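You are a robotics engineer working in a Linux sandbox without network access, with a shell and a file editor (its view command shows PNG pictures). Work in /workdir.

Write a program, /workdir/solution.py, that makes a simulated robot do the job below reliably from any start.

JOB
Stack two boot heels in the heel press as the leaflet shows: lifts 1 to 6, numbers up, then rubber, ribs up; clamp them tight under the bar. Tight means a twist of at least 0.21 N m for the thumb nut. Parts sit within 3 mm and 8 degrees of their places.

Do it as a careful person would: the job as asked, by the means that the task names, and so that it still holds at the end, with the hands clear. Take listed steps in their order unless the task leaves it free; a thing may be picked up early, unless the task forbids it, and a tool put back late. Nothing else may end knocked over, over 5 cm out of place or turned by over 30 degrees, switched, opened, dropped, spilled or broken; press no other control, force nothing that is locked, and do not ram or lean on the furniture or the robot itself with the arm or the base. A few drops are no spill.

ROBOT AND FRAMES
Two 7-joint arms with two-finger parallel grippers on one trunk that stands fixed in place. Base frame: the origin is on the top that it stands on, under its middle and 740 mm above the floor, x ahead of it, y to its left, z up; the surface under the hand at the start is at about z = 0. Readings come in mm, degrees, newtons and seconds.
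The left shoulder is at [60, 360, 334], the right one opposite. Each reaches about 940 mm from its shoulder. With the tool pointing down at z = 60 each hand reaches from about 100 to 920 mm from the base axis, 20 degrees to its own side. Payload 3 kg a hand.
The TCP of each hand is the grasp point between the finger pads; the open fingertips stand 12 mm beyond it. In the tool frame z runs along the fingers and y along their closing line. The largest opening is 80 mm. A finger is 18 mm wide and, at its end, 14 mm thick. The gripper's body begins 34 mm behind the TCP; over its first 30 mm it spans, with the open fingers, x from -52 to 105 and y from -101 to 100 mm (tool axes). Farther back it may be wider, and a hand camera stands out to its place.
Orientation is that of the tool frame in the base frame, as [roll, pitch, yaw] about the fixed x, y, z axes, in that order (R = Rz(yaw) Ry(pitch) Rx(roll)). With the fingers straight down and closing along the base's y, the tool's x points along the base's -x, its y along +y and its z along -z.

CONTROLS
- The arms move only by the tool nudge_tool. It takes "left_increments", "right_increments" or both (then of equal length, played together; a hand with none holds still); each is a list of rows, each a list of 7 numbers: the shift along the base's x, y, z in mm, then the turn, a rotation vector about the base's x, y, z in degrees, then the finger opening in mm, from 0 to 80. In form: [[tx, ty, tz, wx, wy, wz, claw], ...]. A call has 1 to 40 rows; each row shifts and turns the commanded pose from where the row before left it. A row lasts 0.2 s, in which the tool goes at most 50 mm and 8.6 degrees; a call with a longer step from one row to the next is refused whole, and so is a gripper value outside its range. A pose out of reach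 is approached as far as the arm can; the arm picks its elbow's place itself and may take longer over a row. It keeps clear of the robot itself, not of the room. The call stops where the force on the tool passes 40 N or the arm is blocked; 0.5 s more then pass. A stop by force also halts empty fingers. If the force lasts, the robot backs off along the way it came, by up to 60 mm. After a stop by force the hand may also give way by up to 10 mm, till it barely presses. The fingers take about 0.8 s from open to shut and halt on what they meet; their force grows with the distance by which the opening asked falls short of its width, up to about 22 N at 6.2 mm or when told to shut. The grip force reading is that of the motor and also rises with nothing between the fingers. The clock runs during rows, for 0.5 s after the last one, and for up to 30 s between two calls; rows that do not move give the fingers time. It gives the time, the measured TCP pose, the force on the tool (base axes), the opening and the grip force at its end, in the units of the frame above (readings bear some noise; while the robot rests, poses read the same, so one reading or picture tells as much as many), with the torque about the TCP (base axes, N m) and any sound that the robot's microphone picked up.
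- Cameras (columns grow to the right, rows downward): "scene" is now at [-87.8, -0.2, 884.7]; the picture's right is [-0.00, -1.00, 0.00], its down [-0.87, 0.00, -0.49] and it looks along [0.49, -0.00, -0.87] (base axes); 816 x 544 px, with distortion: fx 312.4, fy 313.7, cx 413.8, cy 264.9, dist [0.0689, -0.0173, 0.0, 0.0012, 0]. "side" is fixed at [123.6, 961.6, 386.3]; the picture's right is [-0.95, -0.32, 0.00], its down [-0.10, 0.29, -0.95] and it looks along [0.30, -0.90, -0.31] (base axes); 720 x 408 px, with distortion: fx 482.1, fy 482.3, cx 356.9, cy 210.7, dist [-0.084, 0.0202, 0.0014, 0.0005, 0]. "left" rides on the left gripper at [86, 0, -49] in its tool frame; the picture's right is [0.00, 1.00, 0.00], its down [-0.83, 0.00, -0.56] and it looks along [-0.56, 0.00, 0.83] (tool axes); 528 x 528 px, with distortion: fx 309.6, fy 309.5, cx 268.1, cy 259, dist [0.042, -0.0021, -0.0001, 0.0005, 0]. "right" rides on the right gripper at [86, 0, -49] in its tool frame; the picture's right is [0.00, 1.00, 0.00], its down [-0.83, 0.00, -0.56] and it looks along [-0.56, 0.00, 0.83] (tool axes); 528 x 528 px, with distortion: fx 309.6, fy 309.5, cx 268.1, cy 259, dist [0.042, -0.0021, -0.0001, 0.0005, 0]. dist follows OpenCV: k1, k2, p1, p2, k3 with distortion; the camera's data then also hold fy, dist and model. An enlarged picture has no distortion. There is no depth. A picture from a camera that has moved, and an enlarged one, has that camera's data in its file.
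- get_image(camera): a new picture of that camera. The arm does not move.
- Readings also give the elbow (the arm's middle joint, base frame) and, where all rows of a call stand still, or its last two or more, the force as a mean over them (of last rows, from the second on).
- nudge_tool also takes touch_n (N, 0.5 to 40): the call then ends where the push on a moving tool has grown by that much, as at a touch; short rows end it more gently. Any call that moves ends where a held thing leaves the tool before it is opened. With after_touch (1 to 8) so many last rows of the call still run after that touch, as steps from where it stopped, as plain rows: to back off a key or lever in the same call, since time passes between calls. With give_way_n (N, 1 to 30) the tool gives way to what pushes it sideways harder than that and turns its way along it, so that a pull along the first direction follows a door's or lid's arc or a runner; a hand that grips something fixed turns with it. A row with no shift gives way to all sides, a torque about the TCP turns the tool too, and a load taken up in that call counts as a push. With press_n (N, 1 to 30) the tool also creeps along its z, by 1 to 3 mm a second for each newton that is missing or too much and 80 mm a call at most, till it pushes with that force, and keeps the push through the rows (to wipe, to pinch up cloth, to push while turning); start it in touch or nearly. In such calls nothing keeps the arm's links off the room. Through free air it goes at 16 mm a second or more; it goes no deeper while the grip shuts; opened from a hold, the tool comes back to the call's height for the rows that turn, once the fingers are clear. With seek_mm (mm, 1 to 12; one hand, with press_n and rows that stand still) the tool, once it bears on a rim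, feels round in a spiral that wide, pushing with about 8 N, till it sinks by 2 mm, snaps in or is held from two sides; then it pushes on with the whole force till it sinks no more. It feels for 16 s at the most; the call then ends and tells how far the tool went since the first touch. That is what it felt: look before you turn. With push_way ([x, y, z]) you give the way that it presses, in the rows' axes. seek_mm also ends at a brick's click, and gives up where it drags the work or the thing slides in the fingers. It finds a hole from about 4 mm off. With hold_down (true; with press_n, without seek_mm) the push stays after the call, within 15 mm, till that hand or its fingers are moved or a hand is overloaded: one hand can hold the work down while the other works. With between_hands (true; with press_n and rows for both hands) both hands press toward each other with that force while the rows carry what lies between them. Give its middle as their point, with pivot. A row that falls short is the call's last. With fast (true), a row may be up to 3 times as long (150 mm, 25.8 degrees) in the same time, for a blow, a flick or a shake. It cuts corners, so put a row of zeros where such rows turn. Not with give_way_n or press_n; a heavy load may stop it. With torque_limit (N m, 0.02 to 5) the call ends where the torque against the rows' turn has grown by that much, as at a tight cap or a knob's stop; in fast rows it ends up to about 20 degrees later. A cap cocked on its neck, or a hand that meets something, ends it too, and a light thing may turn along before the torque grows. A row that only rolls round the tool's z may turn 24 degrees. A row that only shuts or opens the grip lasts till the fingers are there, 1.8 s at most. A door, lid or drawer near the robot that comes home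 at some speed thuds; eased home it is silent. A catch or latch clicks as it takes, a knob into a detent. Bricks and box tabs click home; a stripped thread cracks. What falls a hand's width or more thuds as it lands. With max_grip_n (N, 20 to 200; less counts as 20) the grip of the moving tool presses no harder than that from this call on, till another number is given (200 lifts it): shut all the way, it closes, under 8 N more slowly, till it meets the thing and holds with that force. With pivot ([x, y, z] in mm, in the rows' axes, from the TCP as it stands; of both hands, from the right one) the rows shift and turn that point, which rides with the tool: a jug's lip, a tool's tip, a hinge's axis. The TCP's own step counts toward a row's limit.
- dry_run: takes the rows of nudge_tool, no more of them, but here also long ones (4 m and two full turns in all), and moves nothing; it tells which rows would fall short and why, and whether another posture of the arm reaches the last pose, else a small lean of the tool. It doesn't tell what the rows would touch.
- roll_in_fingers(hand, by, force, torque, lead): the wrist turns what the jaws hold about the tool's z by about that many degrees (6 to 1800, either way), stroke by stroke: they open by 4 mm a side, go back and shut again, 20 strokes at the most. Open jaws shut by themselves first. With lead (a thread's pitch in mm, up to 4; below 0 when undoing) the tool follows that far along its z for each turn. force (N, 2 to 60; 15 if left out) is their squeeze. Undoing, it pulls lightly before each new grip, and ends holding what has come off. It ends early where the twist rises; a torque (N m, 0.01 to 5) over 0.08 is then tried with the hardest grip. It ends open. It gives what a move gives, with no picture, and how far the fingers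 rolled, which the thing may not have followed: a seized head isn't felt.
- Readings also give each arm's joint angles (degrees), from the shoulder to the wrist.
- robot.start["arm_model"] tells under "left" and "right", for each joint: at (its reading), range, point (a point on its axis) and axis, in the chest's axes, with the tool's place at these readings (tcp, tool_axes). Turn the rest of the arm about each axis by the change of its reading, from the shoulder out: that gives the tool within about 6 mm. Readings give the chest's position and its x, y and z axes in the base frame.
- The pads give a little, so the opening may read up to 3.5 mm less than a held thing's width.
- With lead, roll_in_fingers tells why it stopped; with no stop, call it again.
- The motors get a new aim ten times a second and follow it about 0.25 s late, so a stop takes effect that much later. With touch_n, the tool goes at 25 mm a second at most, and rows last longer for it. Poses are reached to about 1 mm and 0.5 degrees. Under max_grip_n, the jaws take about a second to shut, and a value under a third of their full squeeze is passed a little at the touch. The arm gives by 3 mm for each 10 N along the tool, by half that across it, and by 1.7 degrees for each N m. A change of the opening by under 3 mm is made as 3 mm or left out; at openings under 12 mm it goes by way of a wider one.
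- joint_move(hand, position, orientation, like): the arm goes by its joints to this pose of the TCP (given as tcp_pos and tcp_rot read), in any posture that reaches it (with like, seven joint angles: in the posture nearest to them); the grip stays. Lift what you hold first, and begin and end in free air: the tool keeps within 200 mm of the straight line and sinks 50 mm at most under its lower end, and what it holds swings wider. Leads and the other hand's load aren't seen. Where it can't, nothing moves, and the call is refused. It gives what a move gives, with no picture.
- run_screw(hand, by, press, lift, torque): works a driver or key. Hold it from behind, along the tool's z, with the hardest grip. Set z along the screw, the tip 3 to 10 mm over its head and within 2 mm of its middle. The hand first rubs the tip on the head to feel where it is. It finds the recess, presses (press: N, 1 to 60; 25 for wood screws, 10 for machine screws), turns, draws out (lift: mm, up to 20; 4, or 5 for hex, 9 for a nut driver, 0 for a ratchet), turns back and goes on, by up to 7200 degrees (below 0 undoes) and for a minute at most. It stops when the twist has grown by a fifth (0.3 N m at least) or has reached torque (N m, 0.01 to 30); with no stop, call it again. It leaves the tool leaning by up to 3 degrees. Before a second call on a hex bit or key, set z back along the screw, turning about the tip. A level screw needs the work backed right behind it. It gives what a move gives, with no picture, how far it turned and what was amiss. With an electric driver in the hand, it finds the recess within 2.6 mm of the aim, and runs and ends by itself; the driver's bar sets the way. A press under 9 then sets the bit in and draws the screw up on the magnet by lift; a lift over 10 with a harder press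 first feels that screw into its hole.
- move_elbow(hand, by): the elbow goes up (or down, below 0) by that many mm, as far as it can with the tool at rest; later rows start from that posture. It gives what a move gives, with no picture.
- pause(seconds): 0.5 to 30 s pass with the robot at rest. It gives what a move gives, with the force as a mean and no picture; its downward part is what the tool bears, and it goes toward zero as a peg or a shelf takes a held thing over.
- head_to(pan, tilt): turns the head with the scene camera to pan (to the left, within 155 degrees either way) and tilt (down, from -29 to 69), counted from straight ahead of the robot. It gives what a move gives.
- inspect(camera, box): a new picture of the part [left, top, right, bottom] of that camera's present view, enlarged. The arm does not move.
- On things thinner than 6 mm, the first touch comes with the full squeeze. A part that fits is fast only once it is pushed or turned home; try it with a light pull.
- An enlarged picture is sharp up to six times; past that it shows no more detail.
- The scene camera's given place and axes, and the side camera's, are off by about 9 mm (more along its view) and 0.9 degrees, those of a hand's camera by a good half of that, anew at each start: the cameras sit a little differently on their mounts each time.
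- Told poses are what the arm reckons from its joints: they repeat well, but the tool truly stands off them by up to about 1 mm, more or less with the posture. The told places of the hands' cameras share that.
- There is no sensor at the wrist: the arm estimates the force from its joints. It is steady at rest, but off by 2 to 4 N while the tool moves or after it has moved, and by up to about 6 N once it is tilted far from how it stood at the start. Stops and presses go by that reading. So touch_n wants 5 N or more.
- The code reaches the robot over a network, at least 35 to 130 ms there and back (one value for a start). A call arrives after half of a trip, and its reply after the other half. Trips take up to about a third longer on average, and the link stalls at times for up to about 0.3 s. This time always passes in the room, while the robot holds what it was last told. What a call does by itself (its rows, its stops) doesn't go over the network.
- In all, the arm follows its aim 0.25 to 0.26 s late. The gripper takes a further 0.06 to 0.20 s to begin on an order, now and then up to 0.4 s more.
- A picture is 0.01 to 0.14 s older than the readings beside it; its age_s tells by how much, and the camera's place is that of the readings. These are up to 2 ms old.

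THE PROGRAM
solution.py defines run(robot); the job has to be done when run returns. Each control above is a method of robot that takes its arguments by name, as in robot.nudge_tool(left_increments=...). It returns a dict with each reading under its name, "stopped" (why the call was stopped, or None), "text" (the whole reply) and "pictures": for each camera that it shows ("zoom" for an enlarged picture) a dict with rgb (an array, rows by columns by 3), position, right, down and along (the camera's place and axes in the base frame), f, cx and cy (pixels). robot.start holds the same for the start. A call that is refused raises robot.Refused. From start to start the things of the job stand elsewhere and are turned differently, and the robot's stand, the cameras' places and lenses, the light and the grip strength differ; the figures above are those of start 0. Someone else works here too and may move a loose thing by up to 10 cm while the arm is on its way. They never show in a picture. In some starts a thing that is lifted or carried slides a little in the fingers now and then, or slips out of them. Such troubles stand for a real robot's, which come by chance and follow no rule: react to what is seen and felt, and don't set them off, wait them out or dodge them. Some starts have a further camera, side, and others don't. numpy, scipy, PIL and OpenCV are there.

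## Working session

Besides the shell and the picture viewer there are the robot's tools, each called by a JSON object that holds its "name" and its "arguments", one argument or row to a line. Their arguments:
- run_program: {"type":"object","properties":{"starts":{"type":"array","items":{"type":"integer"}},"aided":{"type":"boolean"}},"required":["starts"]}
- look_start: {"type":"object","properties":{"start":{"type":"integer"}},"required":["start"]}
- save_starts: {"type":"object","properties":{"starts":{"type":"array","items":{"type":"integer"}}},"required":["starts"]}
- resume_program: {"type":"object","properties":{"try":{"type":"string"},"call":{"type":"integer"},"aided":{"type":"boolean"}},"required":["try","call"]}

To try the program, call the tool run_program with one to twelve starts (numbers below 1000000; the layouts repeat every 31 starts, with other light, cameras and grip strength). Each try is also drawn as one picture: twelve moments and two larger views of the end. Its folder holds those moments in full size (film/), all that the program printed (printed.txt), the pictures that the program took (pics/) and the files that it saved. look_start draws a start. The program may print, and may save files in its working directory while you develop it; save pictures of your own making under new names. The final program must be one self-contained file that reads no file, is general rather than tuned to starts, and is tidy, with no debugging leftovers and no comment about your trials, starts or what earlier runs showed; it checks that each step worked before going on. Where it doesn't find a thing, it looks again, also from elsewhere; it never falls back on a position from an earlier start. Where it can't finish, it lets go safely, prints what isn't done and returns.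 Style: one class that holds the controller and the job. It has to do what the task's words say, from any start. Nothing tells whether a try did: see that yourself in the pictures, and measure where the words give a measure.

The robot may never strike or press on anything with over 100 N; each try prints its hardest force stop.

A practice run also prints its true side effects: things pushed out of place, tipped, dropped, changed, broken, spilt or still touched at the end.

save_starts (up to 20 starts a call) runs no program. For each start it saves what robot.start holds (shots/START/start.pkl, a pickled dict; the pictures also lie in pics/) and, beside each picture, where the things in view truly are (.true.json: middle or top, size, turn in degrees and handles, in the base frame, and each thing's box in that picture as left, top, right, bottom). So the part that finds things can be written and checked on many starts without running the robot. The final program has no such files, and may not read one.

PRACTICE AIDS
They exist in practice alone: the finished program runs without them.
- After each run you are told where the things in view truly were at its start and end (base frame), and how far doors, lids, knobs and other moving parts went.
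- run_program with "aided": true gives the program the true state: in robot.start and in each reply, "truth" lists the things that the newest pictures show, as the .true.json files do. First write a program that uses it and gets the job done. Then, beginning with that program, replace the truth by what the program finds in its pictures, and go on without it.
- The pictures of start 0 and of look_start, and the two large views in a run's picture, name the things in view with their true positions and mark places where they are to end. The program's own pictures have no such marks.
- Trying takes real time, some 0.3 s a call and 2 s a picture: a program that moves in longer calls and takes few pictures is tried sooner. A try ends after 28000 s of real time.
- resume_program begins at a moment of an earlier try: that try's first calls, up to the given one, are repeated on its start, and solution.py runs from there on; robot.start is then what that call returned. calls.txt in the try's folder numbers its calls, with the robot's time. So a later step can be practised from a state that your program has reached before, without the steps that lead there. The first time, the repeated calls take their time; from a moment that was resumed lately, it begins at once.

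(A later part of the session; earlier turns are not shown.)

{"name": "run_program", "arguments": {
  "starts": [0]
}}

```text
start 0: the program ran to its end; ended at 75 s after 86 calls; force stops 0; side effects: none; picture: runs/004_start0/film.png
truly, at the start (base frame, mm): heel press middle [232.0, 97.0, 44.0], turned -98.0 degrees; heel lift middle [211.0, 397.0, 4.0], turned -77.0 degrees; heel lift middle [426.0, -219.0, 4.0], turned -65.0 degrees; heel lift middle [197.0, -75.0, 4.0], turned -110.0 degrees; heel lift middle [335.0, 277.0, 4.0], turned -100.0 degrees; heel lift middle [238.0, -172.0, 4.0], turned -104.0 degrees; heel lift middle [428.0, 360.0, 4.0], turned -75.0 degrees; heel lift middle [315.0, -86.0, 4.0], turned -101.0 degrees; heel lift middle [223.0, 281.0, 4.0], turned -90.0 degrees; heel lift middle [461.0, -7.0, 4.0], turned -114.0 degrees; heel lift middle [318.0, 409.0, 4.0], turned -97.0 degrees; heel lift middle [465.0, 262.0, 4.0], turned -106.0 degrees; heel lift middle [413.0, -136.0, 4.0], turned -79.0 degrees; rubber top piece middle [444.0, 185.0, 3.0], turned -88.0 degrees; rubber top piece middle [314.0, -169.0, 3.0], turned -101.0 degrees; clamp bar middle [356.0, 109.0, 6.0], turned -78.0 degrees
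truly, at the end (base frame, mm): heel press middle [232.0, 97.0, 44.0], turned -98.0 degrees; heel lift middle [211.0, 397.0, 4.0], turned -77.0 degrees; heel lift middle [426.0, -219.0, 4.0], turned -65.0 degrees; heel lift middle [197.0, -75.0, 4.0], turned -110.0 degrees; heel lift middle [335.0, 277.0, 4.0], turned -100.0 degrees; heel lift middle [238.0, -172.0, 4.0], turned -104.0 degrees; heel lift middle [428.0, 360.0, 4.0], turned -75.0 degrees; heel lift middle [315.0, -86.0, 4.0], turned -101.0 degrees; heel lift middle [223.0, 281.0, 4.0], turned -90.0 degrees; heel lift middle [461.0, -7.0, 4.0], turned -114.0 degrees; heel lift middle [318.0, 409.0, 4.0], turned -97.0 degrees; heel lift middle [465.0, 262.0, 4.0], turned -106.0 degrees; heel lift middle [413.0, -136.0, 4.0], turned -79.0 degrees; rubber top piece middle [444.0, 185.0, 3.0], turned -88.0 degrees; rubber top piece middle [314.0, -169.0, 3.0], turned -101.0 degrees; clamp bar middle [356.0, 109.0, 6.0], turned -78.0 degrees
1, 27.7, -79.7, 144.4, 41.1, 54.6, -11.5] None
right err [-0.3  0.6  0.8] [ 0.12 -0.19 -0.2 ] F [2.2, -1.4, 2.4] w 80.1 [126.1, 14.2, -100.2, 160.0, 33.0, 26.2, -64.5] None
right err [-0.9  0.7 -0.2] [-0.19  0.1   0.15] F [1.5, -0.7, -0.1] w 80.1 [139.2, 32.0, -98.1, 158.1, 51.4, 55.6, -4.8] None
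right err [-0.1 -1.1 -0.4] [ 0.14  0.04 -0.3 ] F [1.8, -0.6, -1.0] w 80.1 [156.2, 40.3, -102.2, 169.7, 66.9, 43.5, -68.9] None
right err [0.  0.2 0.5] [0.39 0.1  0.1 ] F [1.5, -0.4, -0.7] w 80.1 [134.9, 43.4, -87.7, 147.9, 62.0, 66.1, -2.0] None
right err [ 0.3 -0.2 -0.6] [ 0.04 -0.14 -0.4 ] F [0.1, -0.7, 1.5] w 80.1 [152.6, 38.3, -92.9, 160.2, 64.5, 43.2, -57.5] None
right err [-0.3  0.2  0.7] [-0.19  0.1   0.55] F [-0.3, -1.2, 2.7] w 80.1 [158.8, 48.1, -103.7, 167.7, 64.4, 67.0, -5.4] None
right err [9.2 9.5 1.7] [ -3.31   6.08 -25.59] F [0.5, -0.5, -0.6] w 80.1 [163.9, 98.7, -89.5, 172.0, 88.9, 104.8, -43.0] None
right err [-0.5  0.1  0.2] [-0.1   0.1   0.03] F [-2.0, 0.0, -0.7] w 80.1 [161.0, 79.1, -93.3, 158.2, 83.6, 96.2, 3.1] None
right err [15.4 18.9  2.6] [ -6.75  11.92 -50.51] F [0.5, -0.3, -1.6] w 80.1 [163.4, 78.1, -93.2, 159.3, 82.8, 93.3, -4.9] None
{'stopped': None, 'text': 'left hand would fall short: row 1, 2 (row 1: the arm would meet the other arm; short by 138.0 mm and 0.0 degrees; no clear posture reaches the last pose from here)', 'left hand would fall short': 'row 1, 2 (row 1: the arm would meet the other arm; short by 138.0 mm and 0.0 degrees; no clear posture reaches the last pose from here)', 'pictures': {}}
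{'stopped': None, 'text': "left hand would fall short: row 1, 2 (row 1: the arm would meet the robot's body; short by 170.0 mm and 12.0 degrees; no clear posture reaches the last pose from here; it does with the tool turned by [-26.0, 14.0, 0.0] degrees about the base axes)", 'left hand would fall short': "row 1, 2 (row 1: the arm would meet the robot's body; short by 170.0 mm and 12.0 degrees; no clear posture reaches the last pose from here; it does with the tool turned by [-26.0, 14.0, 0.0] degrees about the base axes)", 'pictures': {}}
{'stopped': None, 'text': 'left hand would fall short: row 2, 3 (row 2: joint 2, 4 at its end (1 is at the shoulder); short by 208.0 mm and 0.0 degrees; no clear posture reaches the last pose from here)', 'left hand would fall short': 'row 2, 3 (row 2: joint 2, 4 at its end (1 is at the shoulder); short by 208.0 mm and 0.0 degrees; no clear posture reaches the last pose from here)', 'pictures': {}}
```

```bash
cd /workdir; d=$(ls -d runs/* | tail -1); ls $d; cut -c1-900 $d/printed.txt
```

```text
calls.txt
film
film.png
log.pkl
pics
printed.txt
solution.py
right err [ 0.4 -0.5 -0.3] [-0. -0.  0.] F [1.2, -1.0, 0.8] w 80.1 [34.7, -5.4, 11.7, 133.0, 1.4, 52.3, 45.6] None
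right err [-0.6  0.7  0.2] [0.01 0.1  0.  ] F [2.4, -0.4, -0.7] w 80.1 [38.4, 13.5, 17.5, 125.7, 30.2, 61.3, 44.5] None
right err [-0.1 -0.3 -0.4] [ 0.  -0.   0.1] F [-0.1, -0.4, 0.3] w 80.1 [53.3, 2.9, 23.0, 141.2, -2.0, 36.1, 85.8] None
right err [ 8.9 -1.2 -0.4] [ 0.27  1.88 -0.1 ] F [0.7, -1.3, -0.7] w 80.1 [59.9, 3.0, 26.8, 139.9, -22.5, 40.7, 112.3] None
right err [ 0.2 -0.2 -0. ] [-0.09  0.21 -0.1 ] F [0.5, -0.1, 0.2] w 80.1 [54.6, -4.4, 17.7, 149.8, 2.6, 34.5, 20.2] None
right err [-0.6  0.8 -0.3] [ 0.16 -0.15  0.1 ] F [-2.4, -0.1, -1.0] w 80.1 [52.4, -2.4, 12.1, 147.8, 0.8, 34.3, -46.3] None
right err [ 1.2 -0.5  0.3] [ 0.29 -0.12  0.17] F [0.5, 0.4, 0.0] w 80.1 [54.5, 11.6, 13.1, 124.1, 3.7, 63.4, 15.4] None
right err [-0.6 -0.1 -0.8] [ 0.05 -0.09 -0.2 ] F [0.4, -2.7, -1.1] w 80.1 [132.3, 18.6, -57.7, 130.4, 23.8, 41.8, 118.1] None
right err [-9.2  4.9 -1.3] [-2.14 -0.3   9.32] F [-0.1, 0.1, 0.3] w 80.1 [153.1, 45.6, -84.0, 133.0, 65.0, 53.4, 118.5] None
right err [ 0.6 -0.3 -0. ] [ 0.39 -0.   -0.27] F [-0.5, -0.1, 1.4] w 80.1 [122.8, 31.3, -68.5, 122.2, 44.4, 60.4, 28.5] None
right err [ 0.2  0.  -0.3] [-0.2  0.2 -0.1] F [0.8, -0.2, 1.1] w 80.1 [104.4, 48.5, -58.3, 107.4, 50.9, 55.2, 22.1] None
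right err [-0.5 -0.3  0.3] [-0.17 -0.1   0.05] F [2.1, 0.7, -0.1] w 80.1 [117.0, 35.9, -58.6, 129.4, 52.9, 26.6, -10.1] None
right err [0.6 0.  0. ] [ 0.2 -0.4  0.1] F [0.3, 0.8, 0.0] w 80.1 [110.9, 36.9, -65.8, 131.2, 51.4, 44.2, 8.5] None
right err [-0.1 -0.4 -0.3] [-0.14 -0.04  0.1 ] F [-1.6, -0.2, -1.1] w 80.1 [100.9, 27.8, -58.1, 133.4, 39.7, 38.1, -47.2] None
right err [-0.8  0.6  0.3] [-0.19  0.3  -0.25] F [0.0, -0.3, -0.5] w 80.1 [107.1, 29.6, -75.3, 140.1, 44.7, 56.9, -2.7] None
right err [-0.3  0.  -0.3] [0.27 0.07 0.2 ] F [2.0, 1.3, 0.3] w 80.1 [124.4, 13.1, -87.8, 156.0, 30.8, 26.8, -51.6] None
right err [0.1 0.5 0.2] [0.19 0.2  0.25] F [-1.1, 1.5, -0.6] w 80.1 [102.1, 27.7, -79.7, 144.4, 41.1, 54.6, -11.5] None
right err [-0.3  0.6  0.8] [ 0.12 -0.19 -0.2 ] F [2.2, -1.4, 2.4] w 80.1 [126.1, 14.2, -100.2, 160.0, 33.0, 26.2, -64.5] None
right err [-0.9  0.7 -0.2] [-0.19  0.1   0.15] F [1.5, -0.7, -0.1] w 80.1 [139.2, 32.0, -98.1, 158.1, 51.4, 55.6, -4.8] None
right err [-0.1 -1.1 -0.4] [ 0.14  0.04 -0.3 ] F [1.8, -0.6, -1.0] w 80.1 [156.2, 40.3, -102.2, 169.7, 66.9, 43.5, -68.9] None
right err [0.  0.2 0.5] [0.39 0.1  0.1 ] F [1.5, -0.4, -0.7] w 80.1 [134.9, 43.4, -87.7, 147.9, 62.0, 66.1, -2.0] None
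right err [ 0.3 -0.2 -0.6] [ 0.04 -0.14 -0.4 ] F [0.1, -0.7, 1.5] w 80.1 [152.6, 38.3, -92.9, 160.2, 64.5, 43.2, -57.5] None
right err [-0.3  0.2  0.7] [-0.19  0.1   0.55] F [-0.3, -1.2, 2.7] w 80.1 [158.8, 48.1, -103.7, 167.7, 64.4, 67.0, -5.4] None
right err [9.2 9.5 1.7] [ -3.31   6.08 -25.59] F [0.5, -0.5, -0.6] w 80.1 [163.9, 98.7, -89.5, 172.0, 88.9, 104.8, -43.0] None
right err [-0.5  0.1  0.2] [-0.1   0.1   0.03] F [-2.0, 0.0, -0.7] w 80.1 [161.0, 79.1, -93.3, 158.2, 83.6, 96.2, 3.1] None
right err [15.4 18.9  2.6] [ -6.75  11.92 -50.51] F [0.5, -0.3, -1.6] w 80.1 [163.4, 78.1, -93.2, 159.3, 82.8, 93.3, -4.9] None
{'stopped': None, 'text': 'left hand would fall short: row 1, 2 (row 1: the arm would meet the other arm; short by 138.0 mm and 0.0 degrees; no clear posture reaches the last pose from here)', 'left hand would fall short': 'row 1, 2 (row 1: the arm would meet the other arm; short by 138.0 mm and 0.0 degrees; no clear posture reaches the last pose from here)', 'pictures': {}}
{'stopped': None, 'text': "left hand would fall short: row 1, 2 (row 1: the arm would meet the robot's body; short by 170.0 mm and 12.0 degrees; no clear posture reaches the last pose from here; it does with the tool turned by [-26.0, 14.0, 0.0] degrees about the base axes)", 'left hand would fall short': "row 1, 2 (row 1: the arm would meet the robot's body; short by 170.0 mm and 12.0 degrees; no clear posture reaches the last pose from here; it does with the tool turned by [-26.0, 14.0, 0.0] degrees about the base axes)", 'pictures': {}}
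{'stopped': None, 'text': 'left hand would fall short: row 2, 3 (row 2: joint 2, 4 at its end (1 is at the shoulder); short by 208.0 mm and 0.0 degrees; no clear posture reaches the last pose from here)', 'left hand would fall short': 'row 2, 3 (row 2: joint 2, 4 at its end (1 is at the shoulder); short by 208.0 mm and 0.0 degrees; no clear posture reaches the last pose from here)', 'pictures': {}}
```

```bash
cd /workdir; cat > dev/mont.py <<'EOF'
import sys,pickle,numpy as np,cv2
def mont(ims,out,cols=4,size=400,labels=None):
    rows=(len(ims)+cols-1)//cols
    h=int(size*ims[0].shape[0]/ims[0].shape[1])
    M=np.zeros((rows*h,cols*size,3),np.uint8)
    for i,im in enumerate(ims):
        if im.ndim==2: im=np.dstack([im]*3)
        s=min(size/im.shape[1],h/im.shape[0])
        t=cv2.resize(np.ascontiguousarray(im).astype(np.uint8),(int(im.shape[1]*s),int(im.shape[0]*s)),interpolation=cv2.INTER_AREA if s<1 else cv2.INTER_CUBIC)
        if labels: cv2.putText(t,str(labels[i]),(4,16),0,0.5,(255,255,0),1)
        M[i//cols*h:i//cols*h+t.shape[0],i%cols*size:i%cols*size+t.shape[1]]=t
    cv2.imwrite(out,M[...,::-1])
if __name__=='__main__':
    L=pickle.load(open(sys.argv[1]+'/log.pkl','rb'))
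    idx=eval(sys.argv[2]); cols=int(sys.argv[3]) if len(sys.argv)>3 else 4; size=int(sys.argv[4]) if len(sys.argv)>4 else 400
    mont([L[i]['pic']['rgb'] for i in idx],'/tmp/m.png',cols,size,[f"{i} {L[i]['tag']}" for i in idx])
EOF
python3 dev/mont.py runs/004_start0 "[0,5,10,15,20,25,26,31,1,6,11,13]" 4 400; cp /tmp/m.png /tmp/m1.png;  python3 dev/mont.py runs/004_start0 "[36,37,40,42,43,45,47,49,51,53,55,50]" 4 400
```

```text
(no output)
```

View /tmp/m1.png

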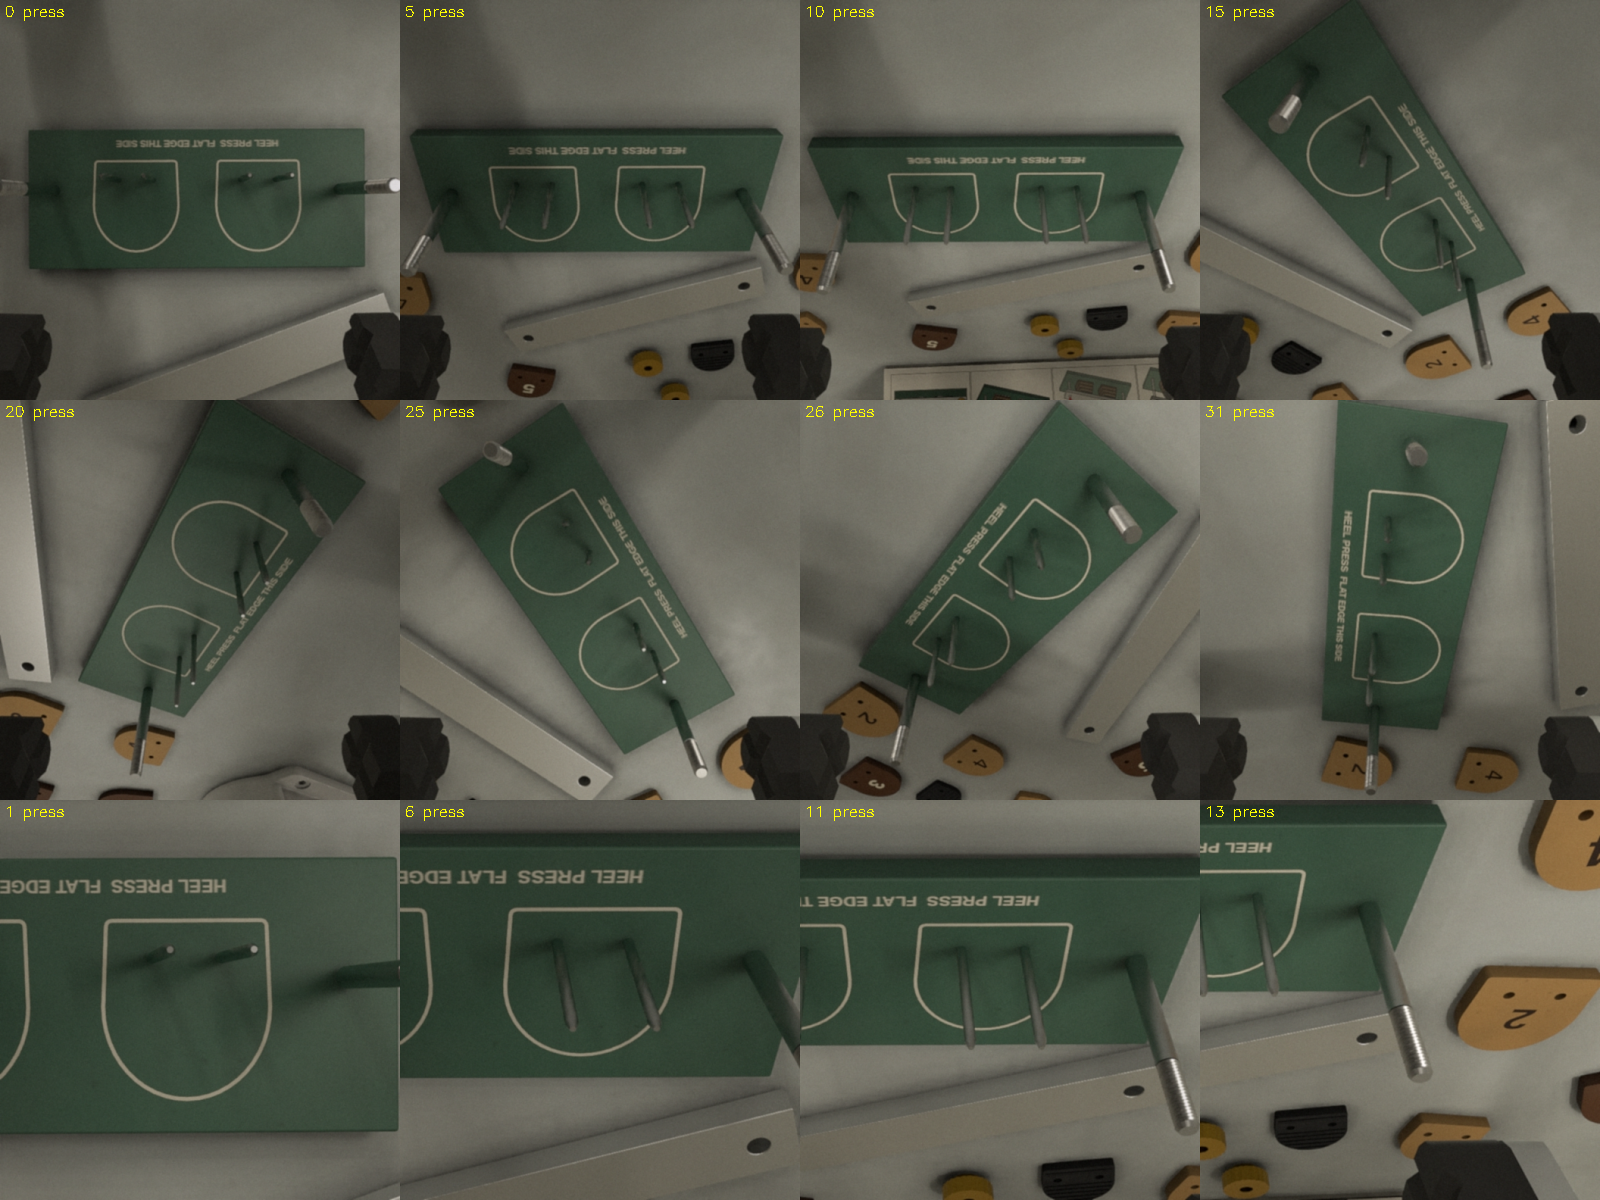

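View /tmp/m.png

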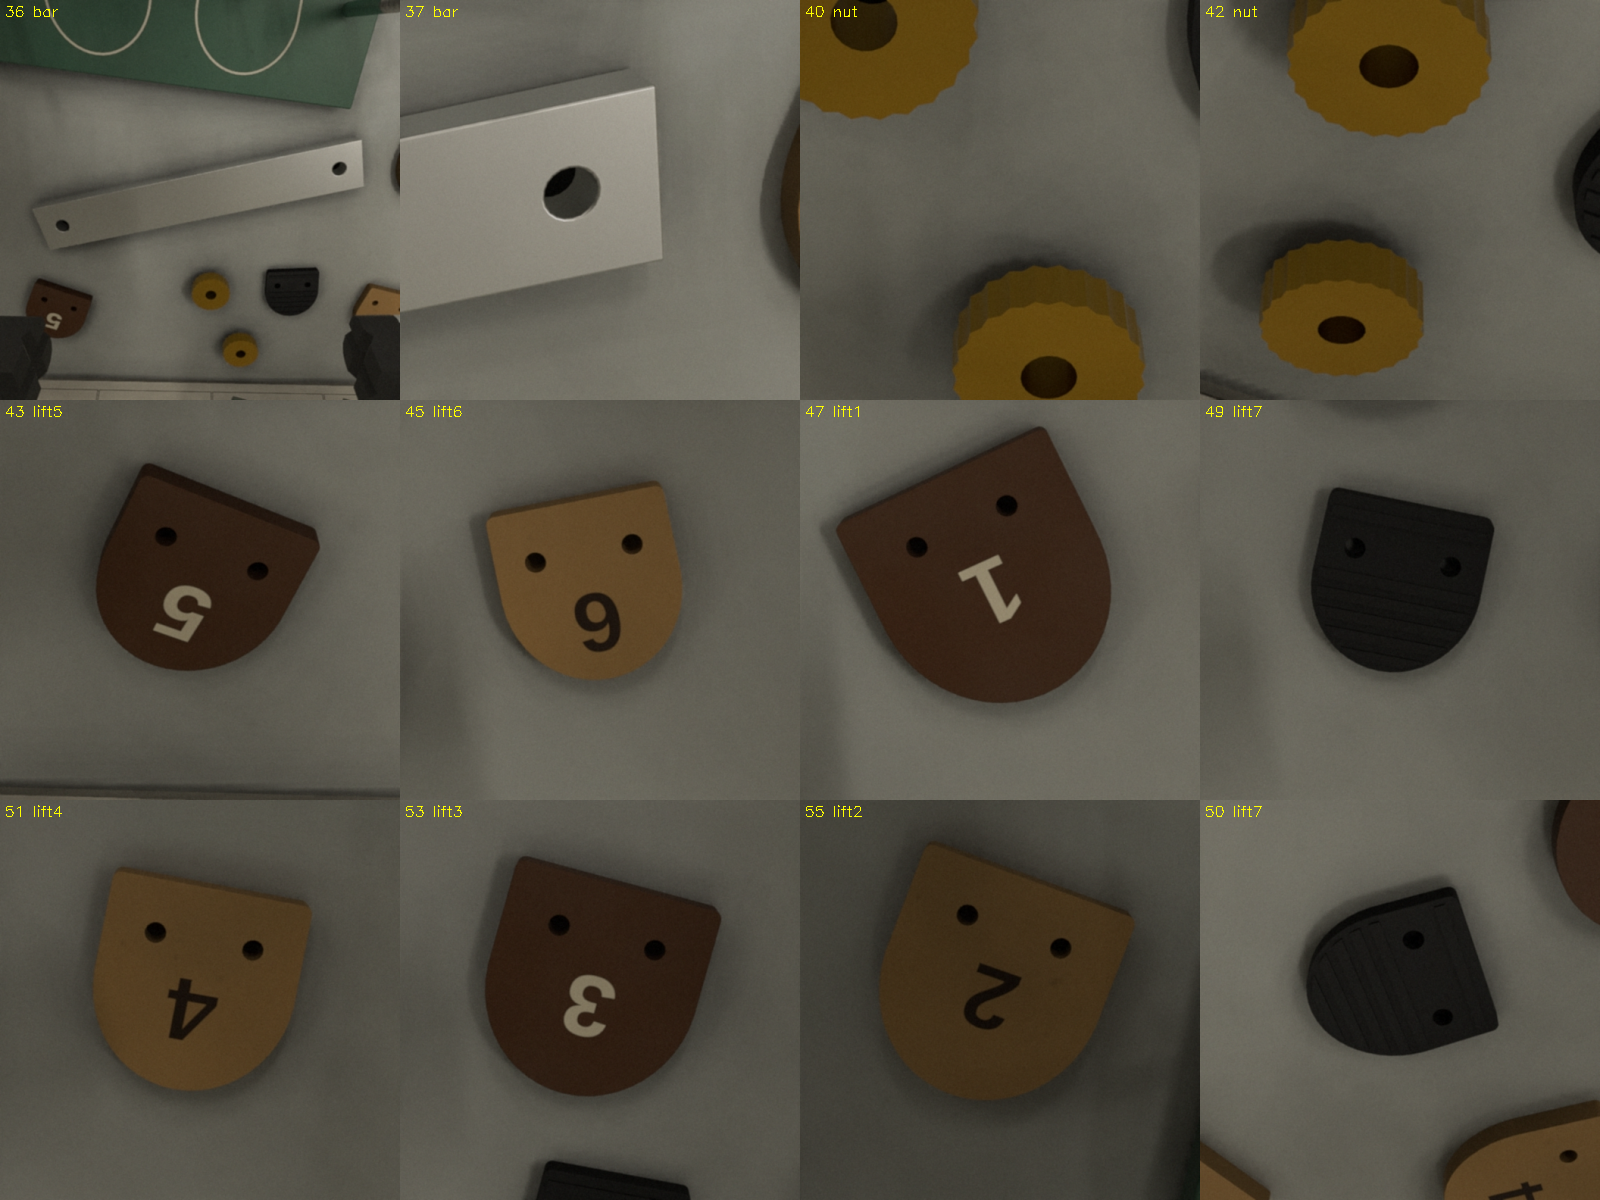

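```bash
cd /workdir; cat > dev/geo.py <<'EOF'
import pickle,numpy as np,cv2
from scipy.spatial.transform import Rotation as Rot
from scipy.optimize import least_squares
from scipy.ndimage import map_coordinates
def rv(v): return Rot.from_rotvec(v,degrees=True).as_matrix()
def told(p): return np.array(p['position']), np.array([p['right'],p['down'],p['along']]).T
def proj(p,c,A,X):
    v=(np.asarray(X)-c)@A
    return v[...,:2]/v[...,2:]*p['f']+[p['cx'],p['cy']]
def samp(im,uv): return map_coordinates(im,[uv[...,1],uv[...,0]],order=1,mode='constant',cval=np.nan)
def rect(p,c,A,xs,ys,z,T=np.eye(3),o=np.zeros(3)):
    X,Y=np.meshgrid(xs,ys); P=np.dstack([X,Y,np.full_like(X,z)])@T.T+o
    uv=proj(p,c,A,P).astype(np.float32)
    return cv2.remap(p['rgb'],uv[...,0],uv[...,1],cv2.INTER_CUBIC)
EOF
cat > dev/m1.py <<'EOF'
from geo import *
L=pickle.load(open('../runs/004_start0/log.pkl','rb'))
T=rv([0,0,-98]); o=np.array([232,97,0.])
p=L[0]['pic']; c,A=told(p)
xs=np.arange(-130,130,.2); ys=np.arange(60,-60,-.2)
im=rect(p,c,A,xs,ys,12,T,o)
g=im.astype(float)
gr=g[...,1]-g[...,0]
def cross(v,t):
    i=np.where((v[:-1]-t)*(v[1:]-t)<0)[0]; return i+(t-v[i])/(v[i+1]-v[i])
from scipy.ndimage import gaussian_filter
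R=gaussian_filter(g[...,0],1)
for y in(40,-42,0,-10,-20,10):
    r=int((60-y)/.2); print('y',y,np.round(cross(R[r],65)*.2-130,1))
for x in(-108,108,-42,42):
    k=int((x+130)/.2); print('x',x,np.round(60-cross(R[:,k],65)*.2,1))
cv2.imwrite('/tmp/m.png',im[...,::-1])
EOF
cd dev; python3 m1.py
```

```text
y 40 [-112.   119.4]
y -42 [-82.  -80.6 -79.6 -53.9 -36.2 -35.3 -32.8 -30.8 -28.7 -28.2 -13.7 -10.2
  -8.5  -6.4  -0.9   0.6   4.4   7.2  15.1  16.8  20.1  20.6  25.   28.1
  29.2  30.9  32.   33.7  34.8  35.7  36.4  37.8  39.8  44.4  45.5 117.6]
y 0 [-102.   -99.2  -98.6  -93.8  -92.9  -69.4  -67.1  -12.2   -9.6   13.8
   16.1   71.3   73.4  120.9]
y -10 [-126.4 -112.8 -111.9  -69.1  -66.3  -12.3  -10.2   14.2   16.6   71.1
   73.1  117.8]
y -20 [-87.2 -86.6 -85.3 -83.  -82.7 -81.2 -79.8 -77.7 -77.1 -76.7 -75.  -69.7
 -69.4 -68.9 -65.6 -63.7 -62.4 -12.9 -10.4  14.6  17.   70.8  72.8 119.9]
y 10 [-107.4 -106.1 -104.7 -104.1 -102.  -100.2  -94.2  -93.4  -88.7  -88.2
  -87.4  -85.5  -83.2  -79.3  -78.9  -68.7  -65.9  -13.3  -10.5   14.7
   17.    70.5   72.7  121.2]
x -108 [ 44.5  20.4  19.2  17.3  16.9  14.3  -4.7 -14.5]
x 108 [ 50.8 -49.8 -49.8 -50.6]
x -42 [ 45.8  34.6  31.7 -26.8 -29.4 -37.  -42.8 -49.4]
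x 42 [ 48.2  34.9  32.6 -26.5 -28.7 -49.4]
```

View /tmp/m.png

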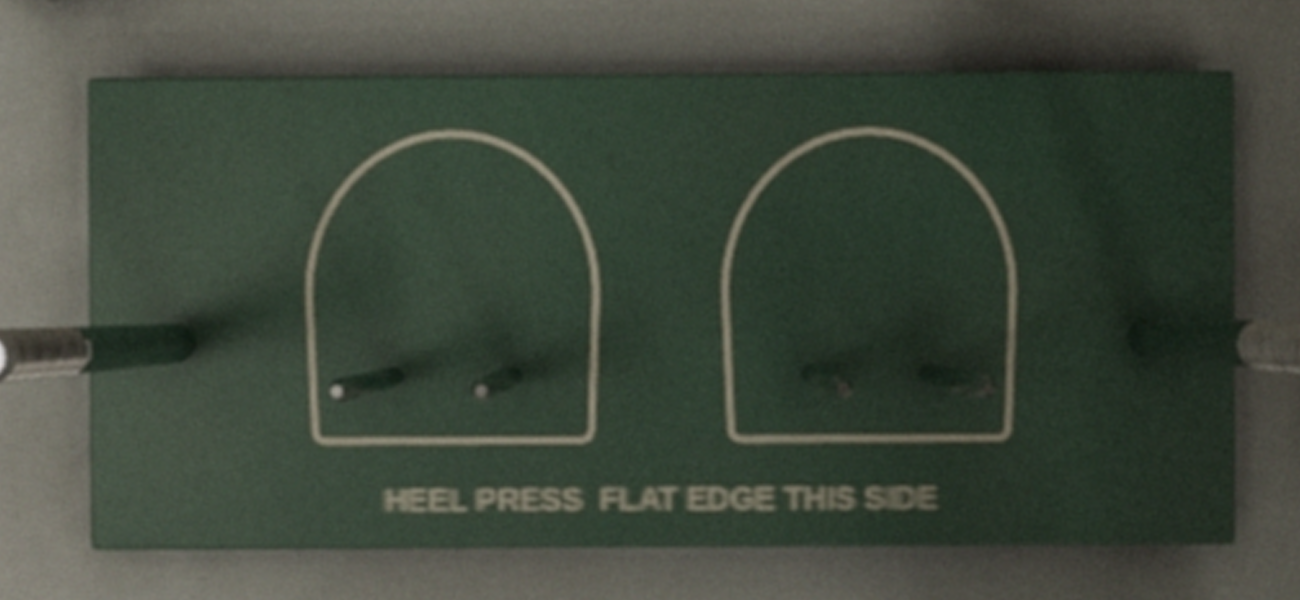

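```bash
cd /workdir/dev; cat > m2.py <<'EOF'
from geo import *
from scipy.ndimage import gaussian_filter
L=pickle.load(open('../runs/004_start0/log.pkl','rb'))
def outline(g,n=14):
    cx,y0,w0,w1,y1,b=g[:6]
    P=[];N=[]
    t=np.linspace(-.85,.85,n); P+=[np.c_[t*w0,np.full(n,y0)]];N+=[np.tile([0,-1],(n,1))]
    t=np.linspace(.12,.95,n//2)
    for s in(-1,1):
        P+=[np.c_[s*(w0+(w1-w0)*t),y0+(y1-y0)*t]];N+=[np.tile([s,0],(len(t),1))]
    a=np.linspace(0.05,np.pi-.05,2*n); P+=[np.c_[w1*np.cos(a),y1+b*np.sin(a)]];N+=[np.c_[np.cos(a),np.sin(a)]]
    P=np.vstack(P);N=np.vstack(N)
    return np.vstack([P-[cx,0],P+[cx,0]]),np.vstack([N,N])
def plate():
    P=[];N=[]
    t=np.linspace(-108,108,28); P+=[np.c_[t,np.full(28,48.)]];N+=[np.tile([0,1],(28,1))]
    P+=[np.c_[t,np.full(28,-48.)]];N+=[np.tile([0,-1],(28,1))]
    t=np.linspace(-42,42,14)
    for s in(-1,1): P+=[np.c_[np.full(14,s*116.),t]];N+=[np.tile([s,0],(14,1))]
    return np.vstack(P),np.vstack(N)
def z3(P,z): return np.c_[P,np.full(len(P),z)]
T=rv([0,0,-98]); o=np.array([232,97,0.])
idx=[i for i in range(36)]
cams={}
g=np.array([42,-27,27.5,29,5,29.5])
for i in idx:
    c,A=told(L[i]['pic']); cams[i]=np.r_[T.T@(c-o),Rot.from_matrix(T.T@A).as_rotvec(degrees=True)]
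def back(p,cam,uv,z):
    d=np.c_[(uv-[p['cx'],p['cy']])/p['f'],np.ones(len(uv))]@rv(cam[3:]).T
    return cam[:3]+d*((z-cam[2])/d[:,2])[:,None]
def meas(i,rng):
    p=L[i]['pic'];cam=cams[i];im=gaussian_filter(p['rgb'][...,0].astype(float),.7)
    P,N=outline(g); s=np.arange(-rng,rng+.01,.1)
    X=P[:,None]+N[:,None]*s[None,:,None]; X=np.dstack([X,np.full(X.shape[:2],12.)])
    v=samp(im,proj(p,cam[:3],rv(cam[3:]),X)); ok=~np.isnan(v).any(1)
    v=np.nan_to_num(v); lo=np.percentile(v,25,axis=1)[:,None]; hi=v.max(1)[:,None]
    k=v.argmax(1); w=np.clip(v-(lo+hi)/2,0,None)*(abs(s[None]-s[k][:,None])<1.5)
    off=(w*s).sum(1)/(w.sum(1)+1e-9); ok&=((hi-lo)[:,0]>30)&(abs(off)<rng-.8)
    uv=proj(p,cam[:3],rv(cam[3:]),z3(P+N*off[:,None],12))
    return ok,uv
def measplate(i,rng):
    p=L[i]['pic'];cam=cams[i];rgb=p['rgb'].astype(float);im=gaussian_filter(rgb[...,0],.7)
    P,N=plate(); s=np.arange(-rng,rng+.01,.1)
    X=P[:,None]+N[:,None]*s[None,:,None]; X=np.dstack([X,np.full(X.shape[:2],12.)])
    v=samp(im,proj(p,cam[:3],rv(cam[3:]),X)); ok=~np.isnan(v).any(1)
    dv=np.gradient(np.nan_to_num(v),axis=1); k=dv.argmax(1)
    w=np.clip(dv-dv.max(1)[:,None]*.5,0,None)*(abs(s[None]-s[k][:,None])<1.)
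    off=(w*s).sum(1)/(w.sum(1)+1e-9); ok&=(((cam[:2]-P)*N).sum(1)<-5)&(dv.max(1)>.8)
    return ok,proj(p,cam[:3],rv(cam[3:]),z3(P+N*off[:,None],12))
use=[0,1,2,5,6,7,10,11,12,15,16,17,20,21,22,25,26,27,28,31,32,33]
grp={0:0,1:0,2:0,5:5,6:5,7:5,10:10,11:10,12:10,15:15,16:15,17:15,20:20,21:20,22:20,25:25,26:26,27:26,28:26,31:31,32:31,33:31}
G=sorted(set(grp.values()))
for it,rng in enumerate([7,5,3,2,2,2]):
    M={i:meas(i,rng) for i in use}; MP={i:measplate(i,min(rng,3)) for i in use}
    def res(x):
        gg=x[:6] if it>1 else g; r=[]
        P,N=outline(gg); PP,NP=plate()
        for i in use:
            cam=x[6+6*G.index(grp[i]):][:6]
            ok,uv=M[i]; r.append(((back(L[i]['pic'],cam,uv,12)[:,:2]-P)*N).sum(1)[ok])
            if it>1:
                ok,uv=MP[i]; r.append(((back(L[i]['pic'],cam,uv,12)[:,:2]-PP)*NP).sum(1)[ok])
        r.append((x[:6]-g)*1e-3)
        return np.concatenate(r)
    s=least_squares(res,np.r_[g,np.concatenate([cams[k] for k in G])],loss='soft_l1',f_scale=.1)
    g=s.x[:6]
    for i in range(36):
        k=max(k for k in G if k<=i); cams[i]=s.x[6+6*G.index(k):][:6]
    print(it,np.round(g,2),np.median(abs(s.fun)),np.percentile(abs(s.fun),90))
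pickle.dump((g,cams),open('cams4.pkl','wb'))
# hand-eye
def res(x):
    r=[]
    for k in G:
        c,A=told(L[k+(k!=25)]['pic']); c2=c+A@x[:3]; A2=A@rv(x[3:6])
        TT=rv([x[10],x[11],x[9]])
        r+=[TT@cams[k][:3]+x[6:9]-c2, Rot.from_matrix(A2.T@TT@rv(cams[k][3:])).as_rotvec(degrees=True)*4]
    return np.concatenate(r+[x[10:]*100])
s=least_squares(res,np.r_[np.zeros(6),o,-98,0,0]); print(np.round(s.x,2)); print(np.round(s.fun[:-2].reshape(-1,6),2))
EOF
python3 m2.py
```

```text
0 [ 42.  -27.   27.5  29.    5.   29.5] 0.19234849797882042 0.461064125514702
1 [ 42.  -27.   27.5  29.    5.   29.5] 0.18585099444575803 0.4181577598734464
2 [ 42.27 -26.09  28.06  29.18   4.12  32.22] 0.06614023906667477 0.2174843461664047
3 [ 42.27 -26.08  28.03  29.16   4.17  32.17] 0.062337791339555325 0.20991640784549026
4 [ 42.27 -26.08  28.03  29.16   4.17  32.17] 0.06218565197532655 0.21020698323669684
5 [ 42.27 -26.08  28.03  29.16   4.17  32.17] 0.06223613474658407 0.21065834077069212
[ 2.400e-01  4.030e+00 -7.810e+00  1.400e-01  3.800e-01  2.000e-02
  2.312e+02  9.670e+01  4.210e+00 -9.771e+01  0.000e+00  0.000e+00]
[[ 0.89 -0.18  0.05  2.52 -0.26  0.1 ]
 [-0.66  0.03 -0.66 -0.96 -0.13 -0.12]
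 [ 0.42  0.49 -0.64 -0.78 -0.52 -0.19]
 [-0.09  0.47  0.48  0.3  -0.1  -0.13]
 [ 0.66  0.59  0.57 -0.18  1.47  0.79]
 [-1.11 -0.88 -0.46 -0.06  0.09 -0.07]
 [-0.28 -0.42  0.42 -0.28  0.07 -0.04]
 [ 0.18 -0.09  0.23 -0.56 -0.61 -0.34]]
```

```bash
cd /workdir/dev; cat > m3.py <<'EOF'
from geo import *
from mont import mont
L=pickle.load(open('../runs/004_start0/log.pkl','rb'))
g,cams=pickle.load(open('cams4.pkl','rb'))
k=42/g[0]
def cam(i):
    c=cams[i][:3].copy(); c=(c-[0,0,12])*k; return c,rv(cams[i][3:])   # plate top = 0
# vertical plane rectification
def vrect(i,y,xs,zs):
    X,Z=np.meshgrid(xs,zs); P=np.dstack([X,np.full_like(X,y),Z]); c,A=cam(i)
    uv=proj(L[i]['pic'],c,A,P).astype(np.float32)
    im=cv2.remap(L[i]['pic']['rgb'],uv[...,0],uv[...,1],cv2.INTER_CUBIC)
    im=np.clip(im*2.,0,255).astype(np.uint8)
    for z in np.arange(-20,90,10):
        r=int(round((zs[0]-z)/(zs[0]-zs[1])))
        if 0<=r<len(zs): im[r,::6]=(255,0,0); cv2.putText(im,str(z),(0,r),0,.4,(255,255,0))
    for x in np.arange(-120,121,10):
        r=int(round((x-xs[0])/(xs[1]-xs[0])))
        if 0<=r<len(xs): im[::6,r]=(255,0,0); cv2.putText(im,str(x),(r,10),0,.4,(255,255,0))
    return im
print(g*k)
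xs=np.arange(-120,-20,.2); zs=np.arange(82,-18,-.2)
mont([vrect(6,-12,xs,zs),vrect(11,-12,xs,zs),vrect(11,-48*k,xs,zs),vrect(8,-6,xs,zs),vrect(13,-6,xs,zs),vrect(1,-12,xs,zs)],'/tmp/m.png',3,500)
EOF
python3 m3.py
```

```text
[ 42.         -25.91710741  27.8504367   28.97686167   4.14503294
  31.96394639]
```

View /tmp/m.png

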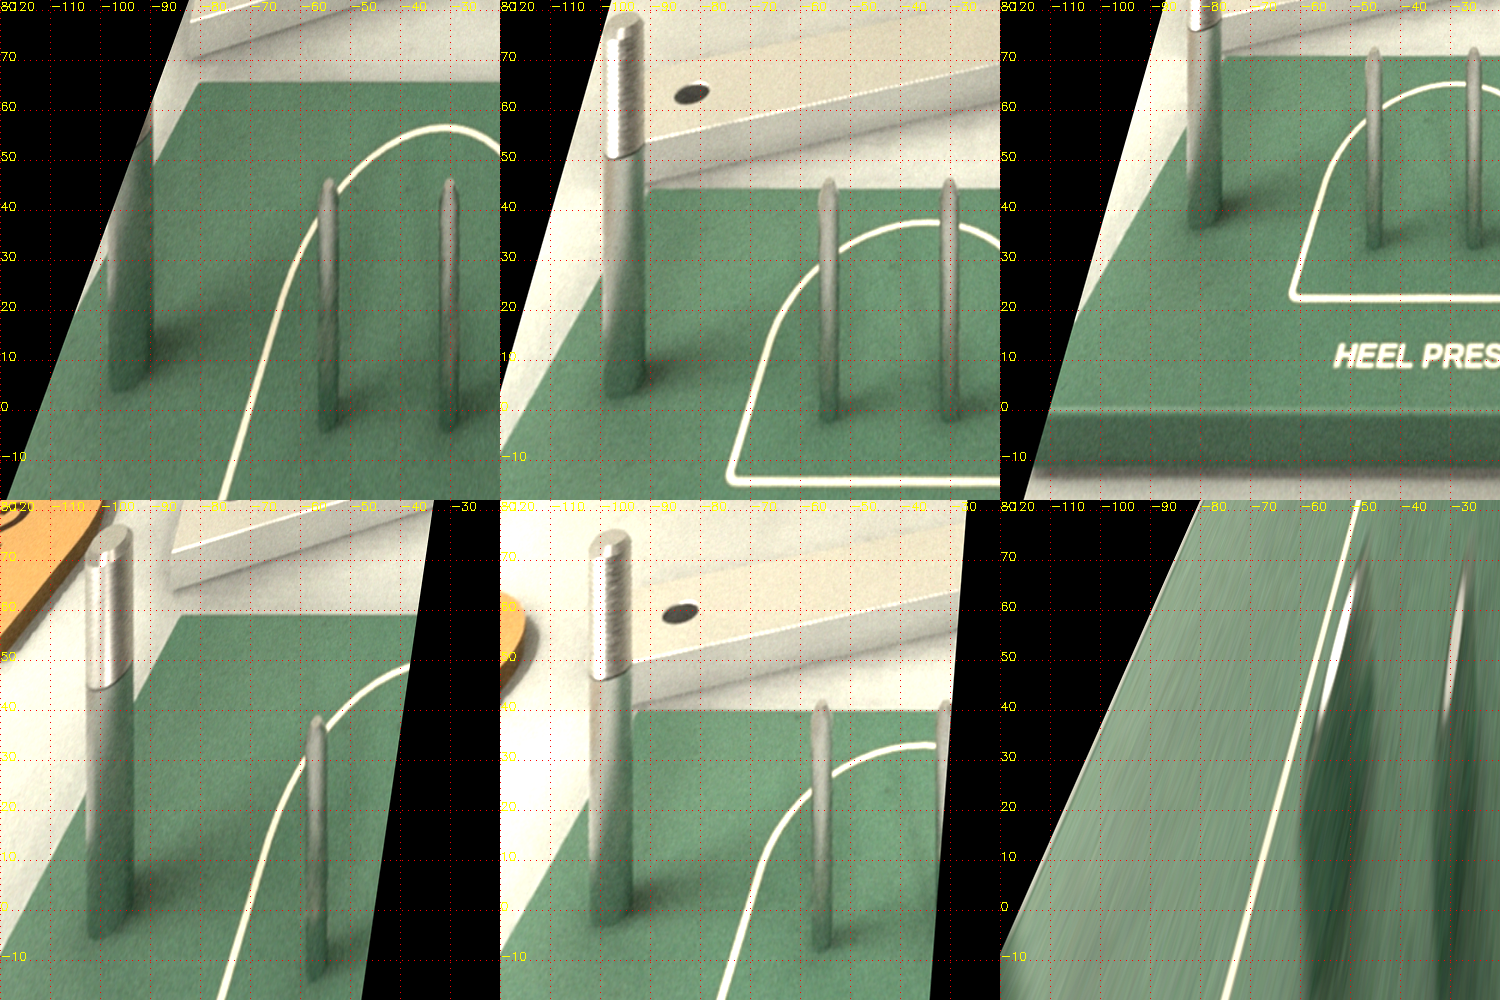

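```bash
cd /workdir/dev; cat > m4.py <<'EOF'
from geo import *
from mont import mont
L=pickle.load(open('../runs/004_start0/log.pkl','rb'))
g,cams=pickle.load(open('cams4.pkl','rb'))
k=42/g[0]
def cam(i):
    c=cams[i][:3].copy(); c=(c-[0,0,12])*k; return c,rv(cams[i][3:])
def crop(i,X,r,h,W=9):
    p=L[i]['pic'];c,A=cam(i); u=proj(p,c,A,np.array(X)); s=p['f']/((X-c)@A)[2]
    n=200; sc=n/(2*W*s)
    M=np.array([[sc,0,n/2-u[0]*sc],[0,sc,n/2-u[1]*sc]])
    im=cv2.warpAffine(p['rgb'],M,(n,n),flags=cv2.INTER_CUBIC); im=np.clip(im*1.8,0,255).astype(np.uint8)
    a=np.linspace(0,2*np.pi,20)
    for rr,z in zip(r,h):
        q=(proj(p,c,A,np.array(X)+np.c_[rr*np.cos(a),rr*np.sin(a),z+0*a])-u)*sc+n/2
        for w in q: im[int(round(w[1]))%n,int(round(w[0]))%n]=(255,0,0)
    return im
ims=[];lab=[]
for i,x in[(1,-54),(1,-30),(6,-54),(6,-30),(11,-54),(11,-30),(2,54),(2,30),(7,54),(12,30),(16,-54),(17,54),(21,-54),(21,-30),(22,54),(22,30),(27,-54),(28,54),(32,-30),(33,30)]:
    ims.append(crop(i,np.array([x,-12,45.]),[1,2],[0,-3],6));lab.append((i,x))
for i,x in[(3,-98),(4,98),(8,-98),(9,98),(13,-98),(14,98),(18,-98),(19,98),(23,-98),(24,98),(29,-98),(30,98)]:
    ims.append(crop(i,np.array([x,-6,74.]),[4],[0]));lab.append((i,x))
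mont(ims,'/tmp/m.png',8,200,lab)
EOF
python3 m4.py
```

```text
(no output)
```

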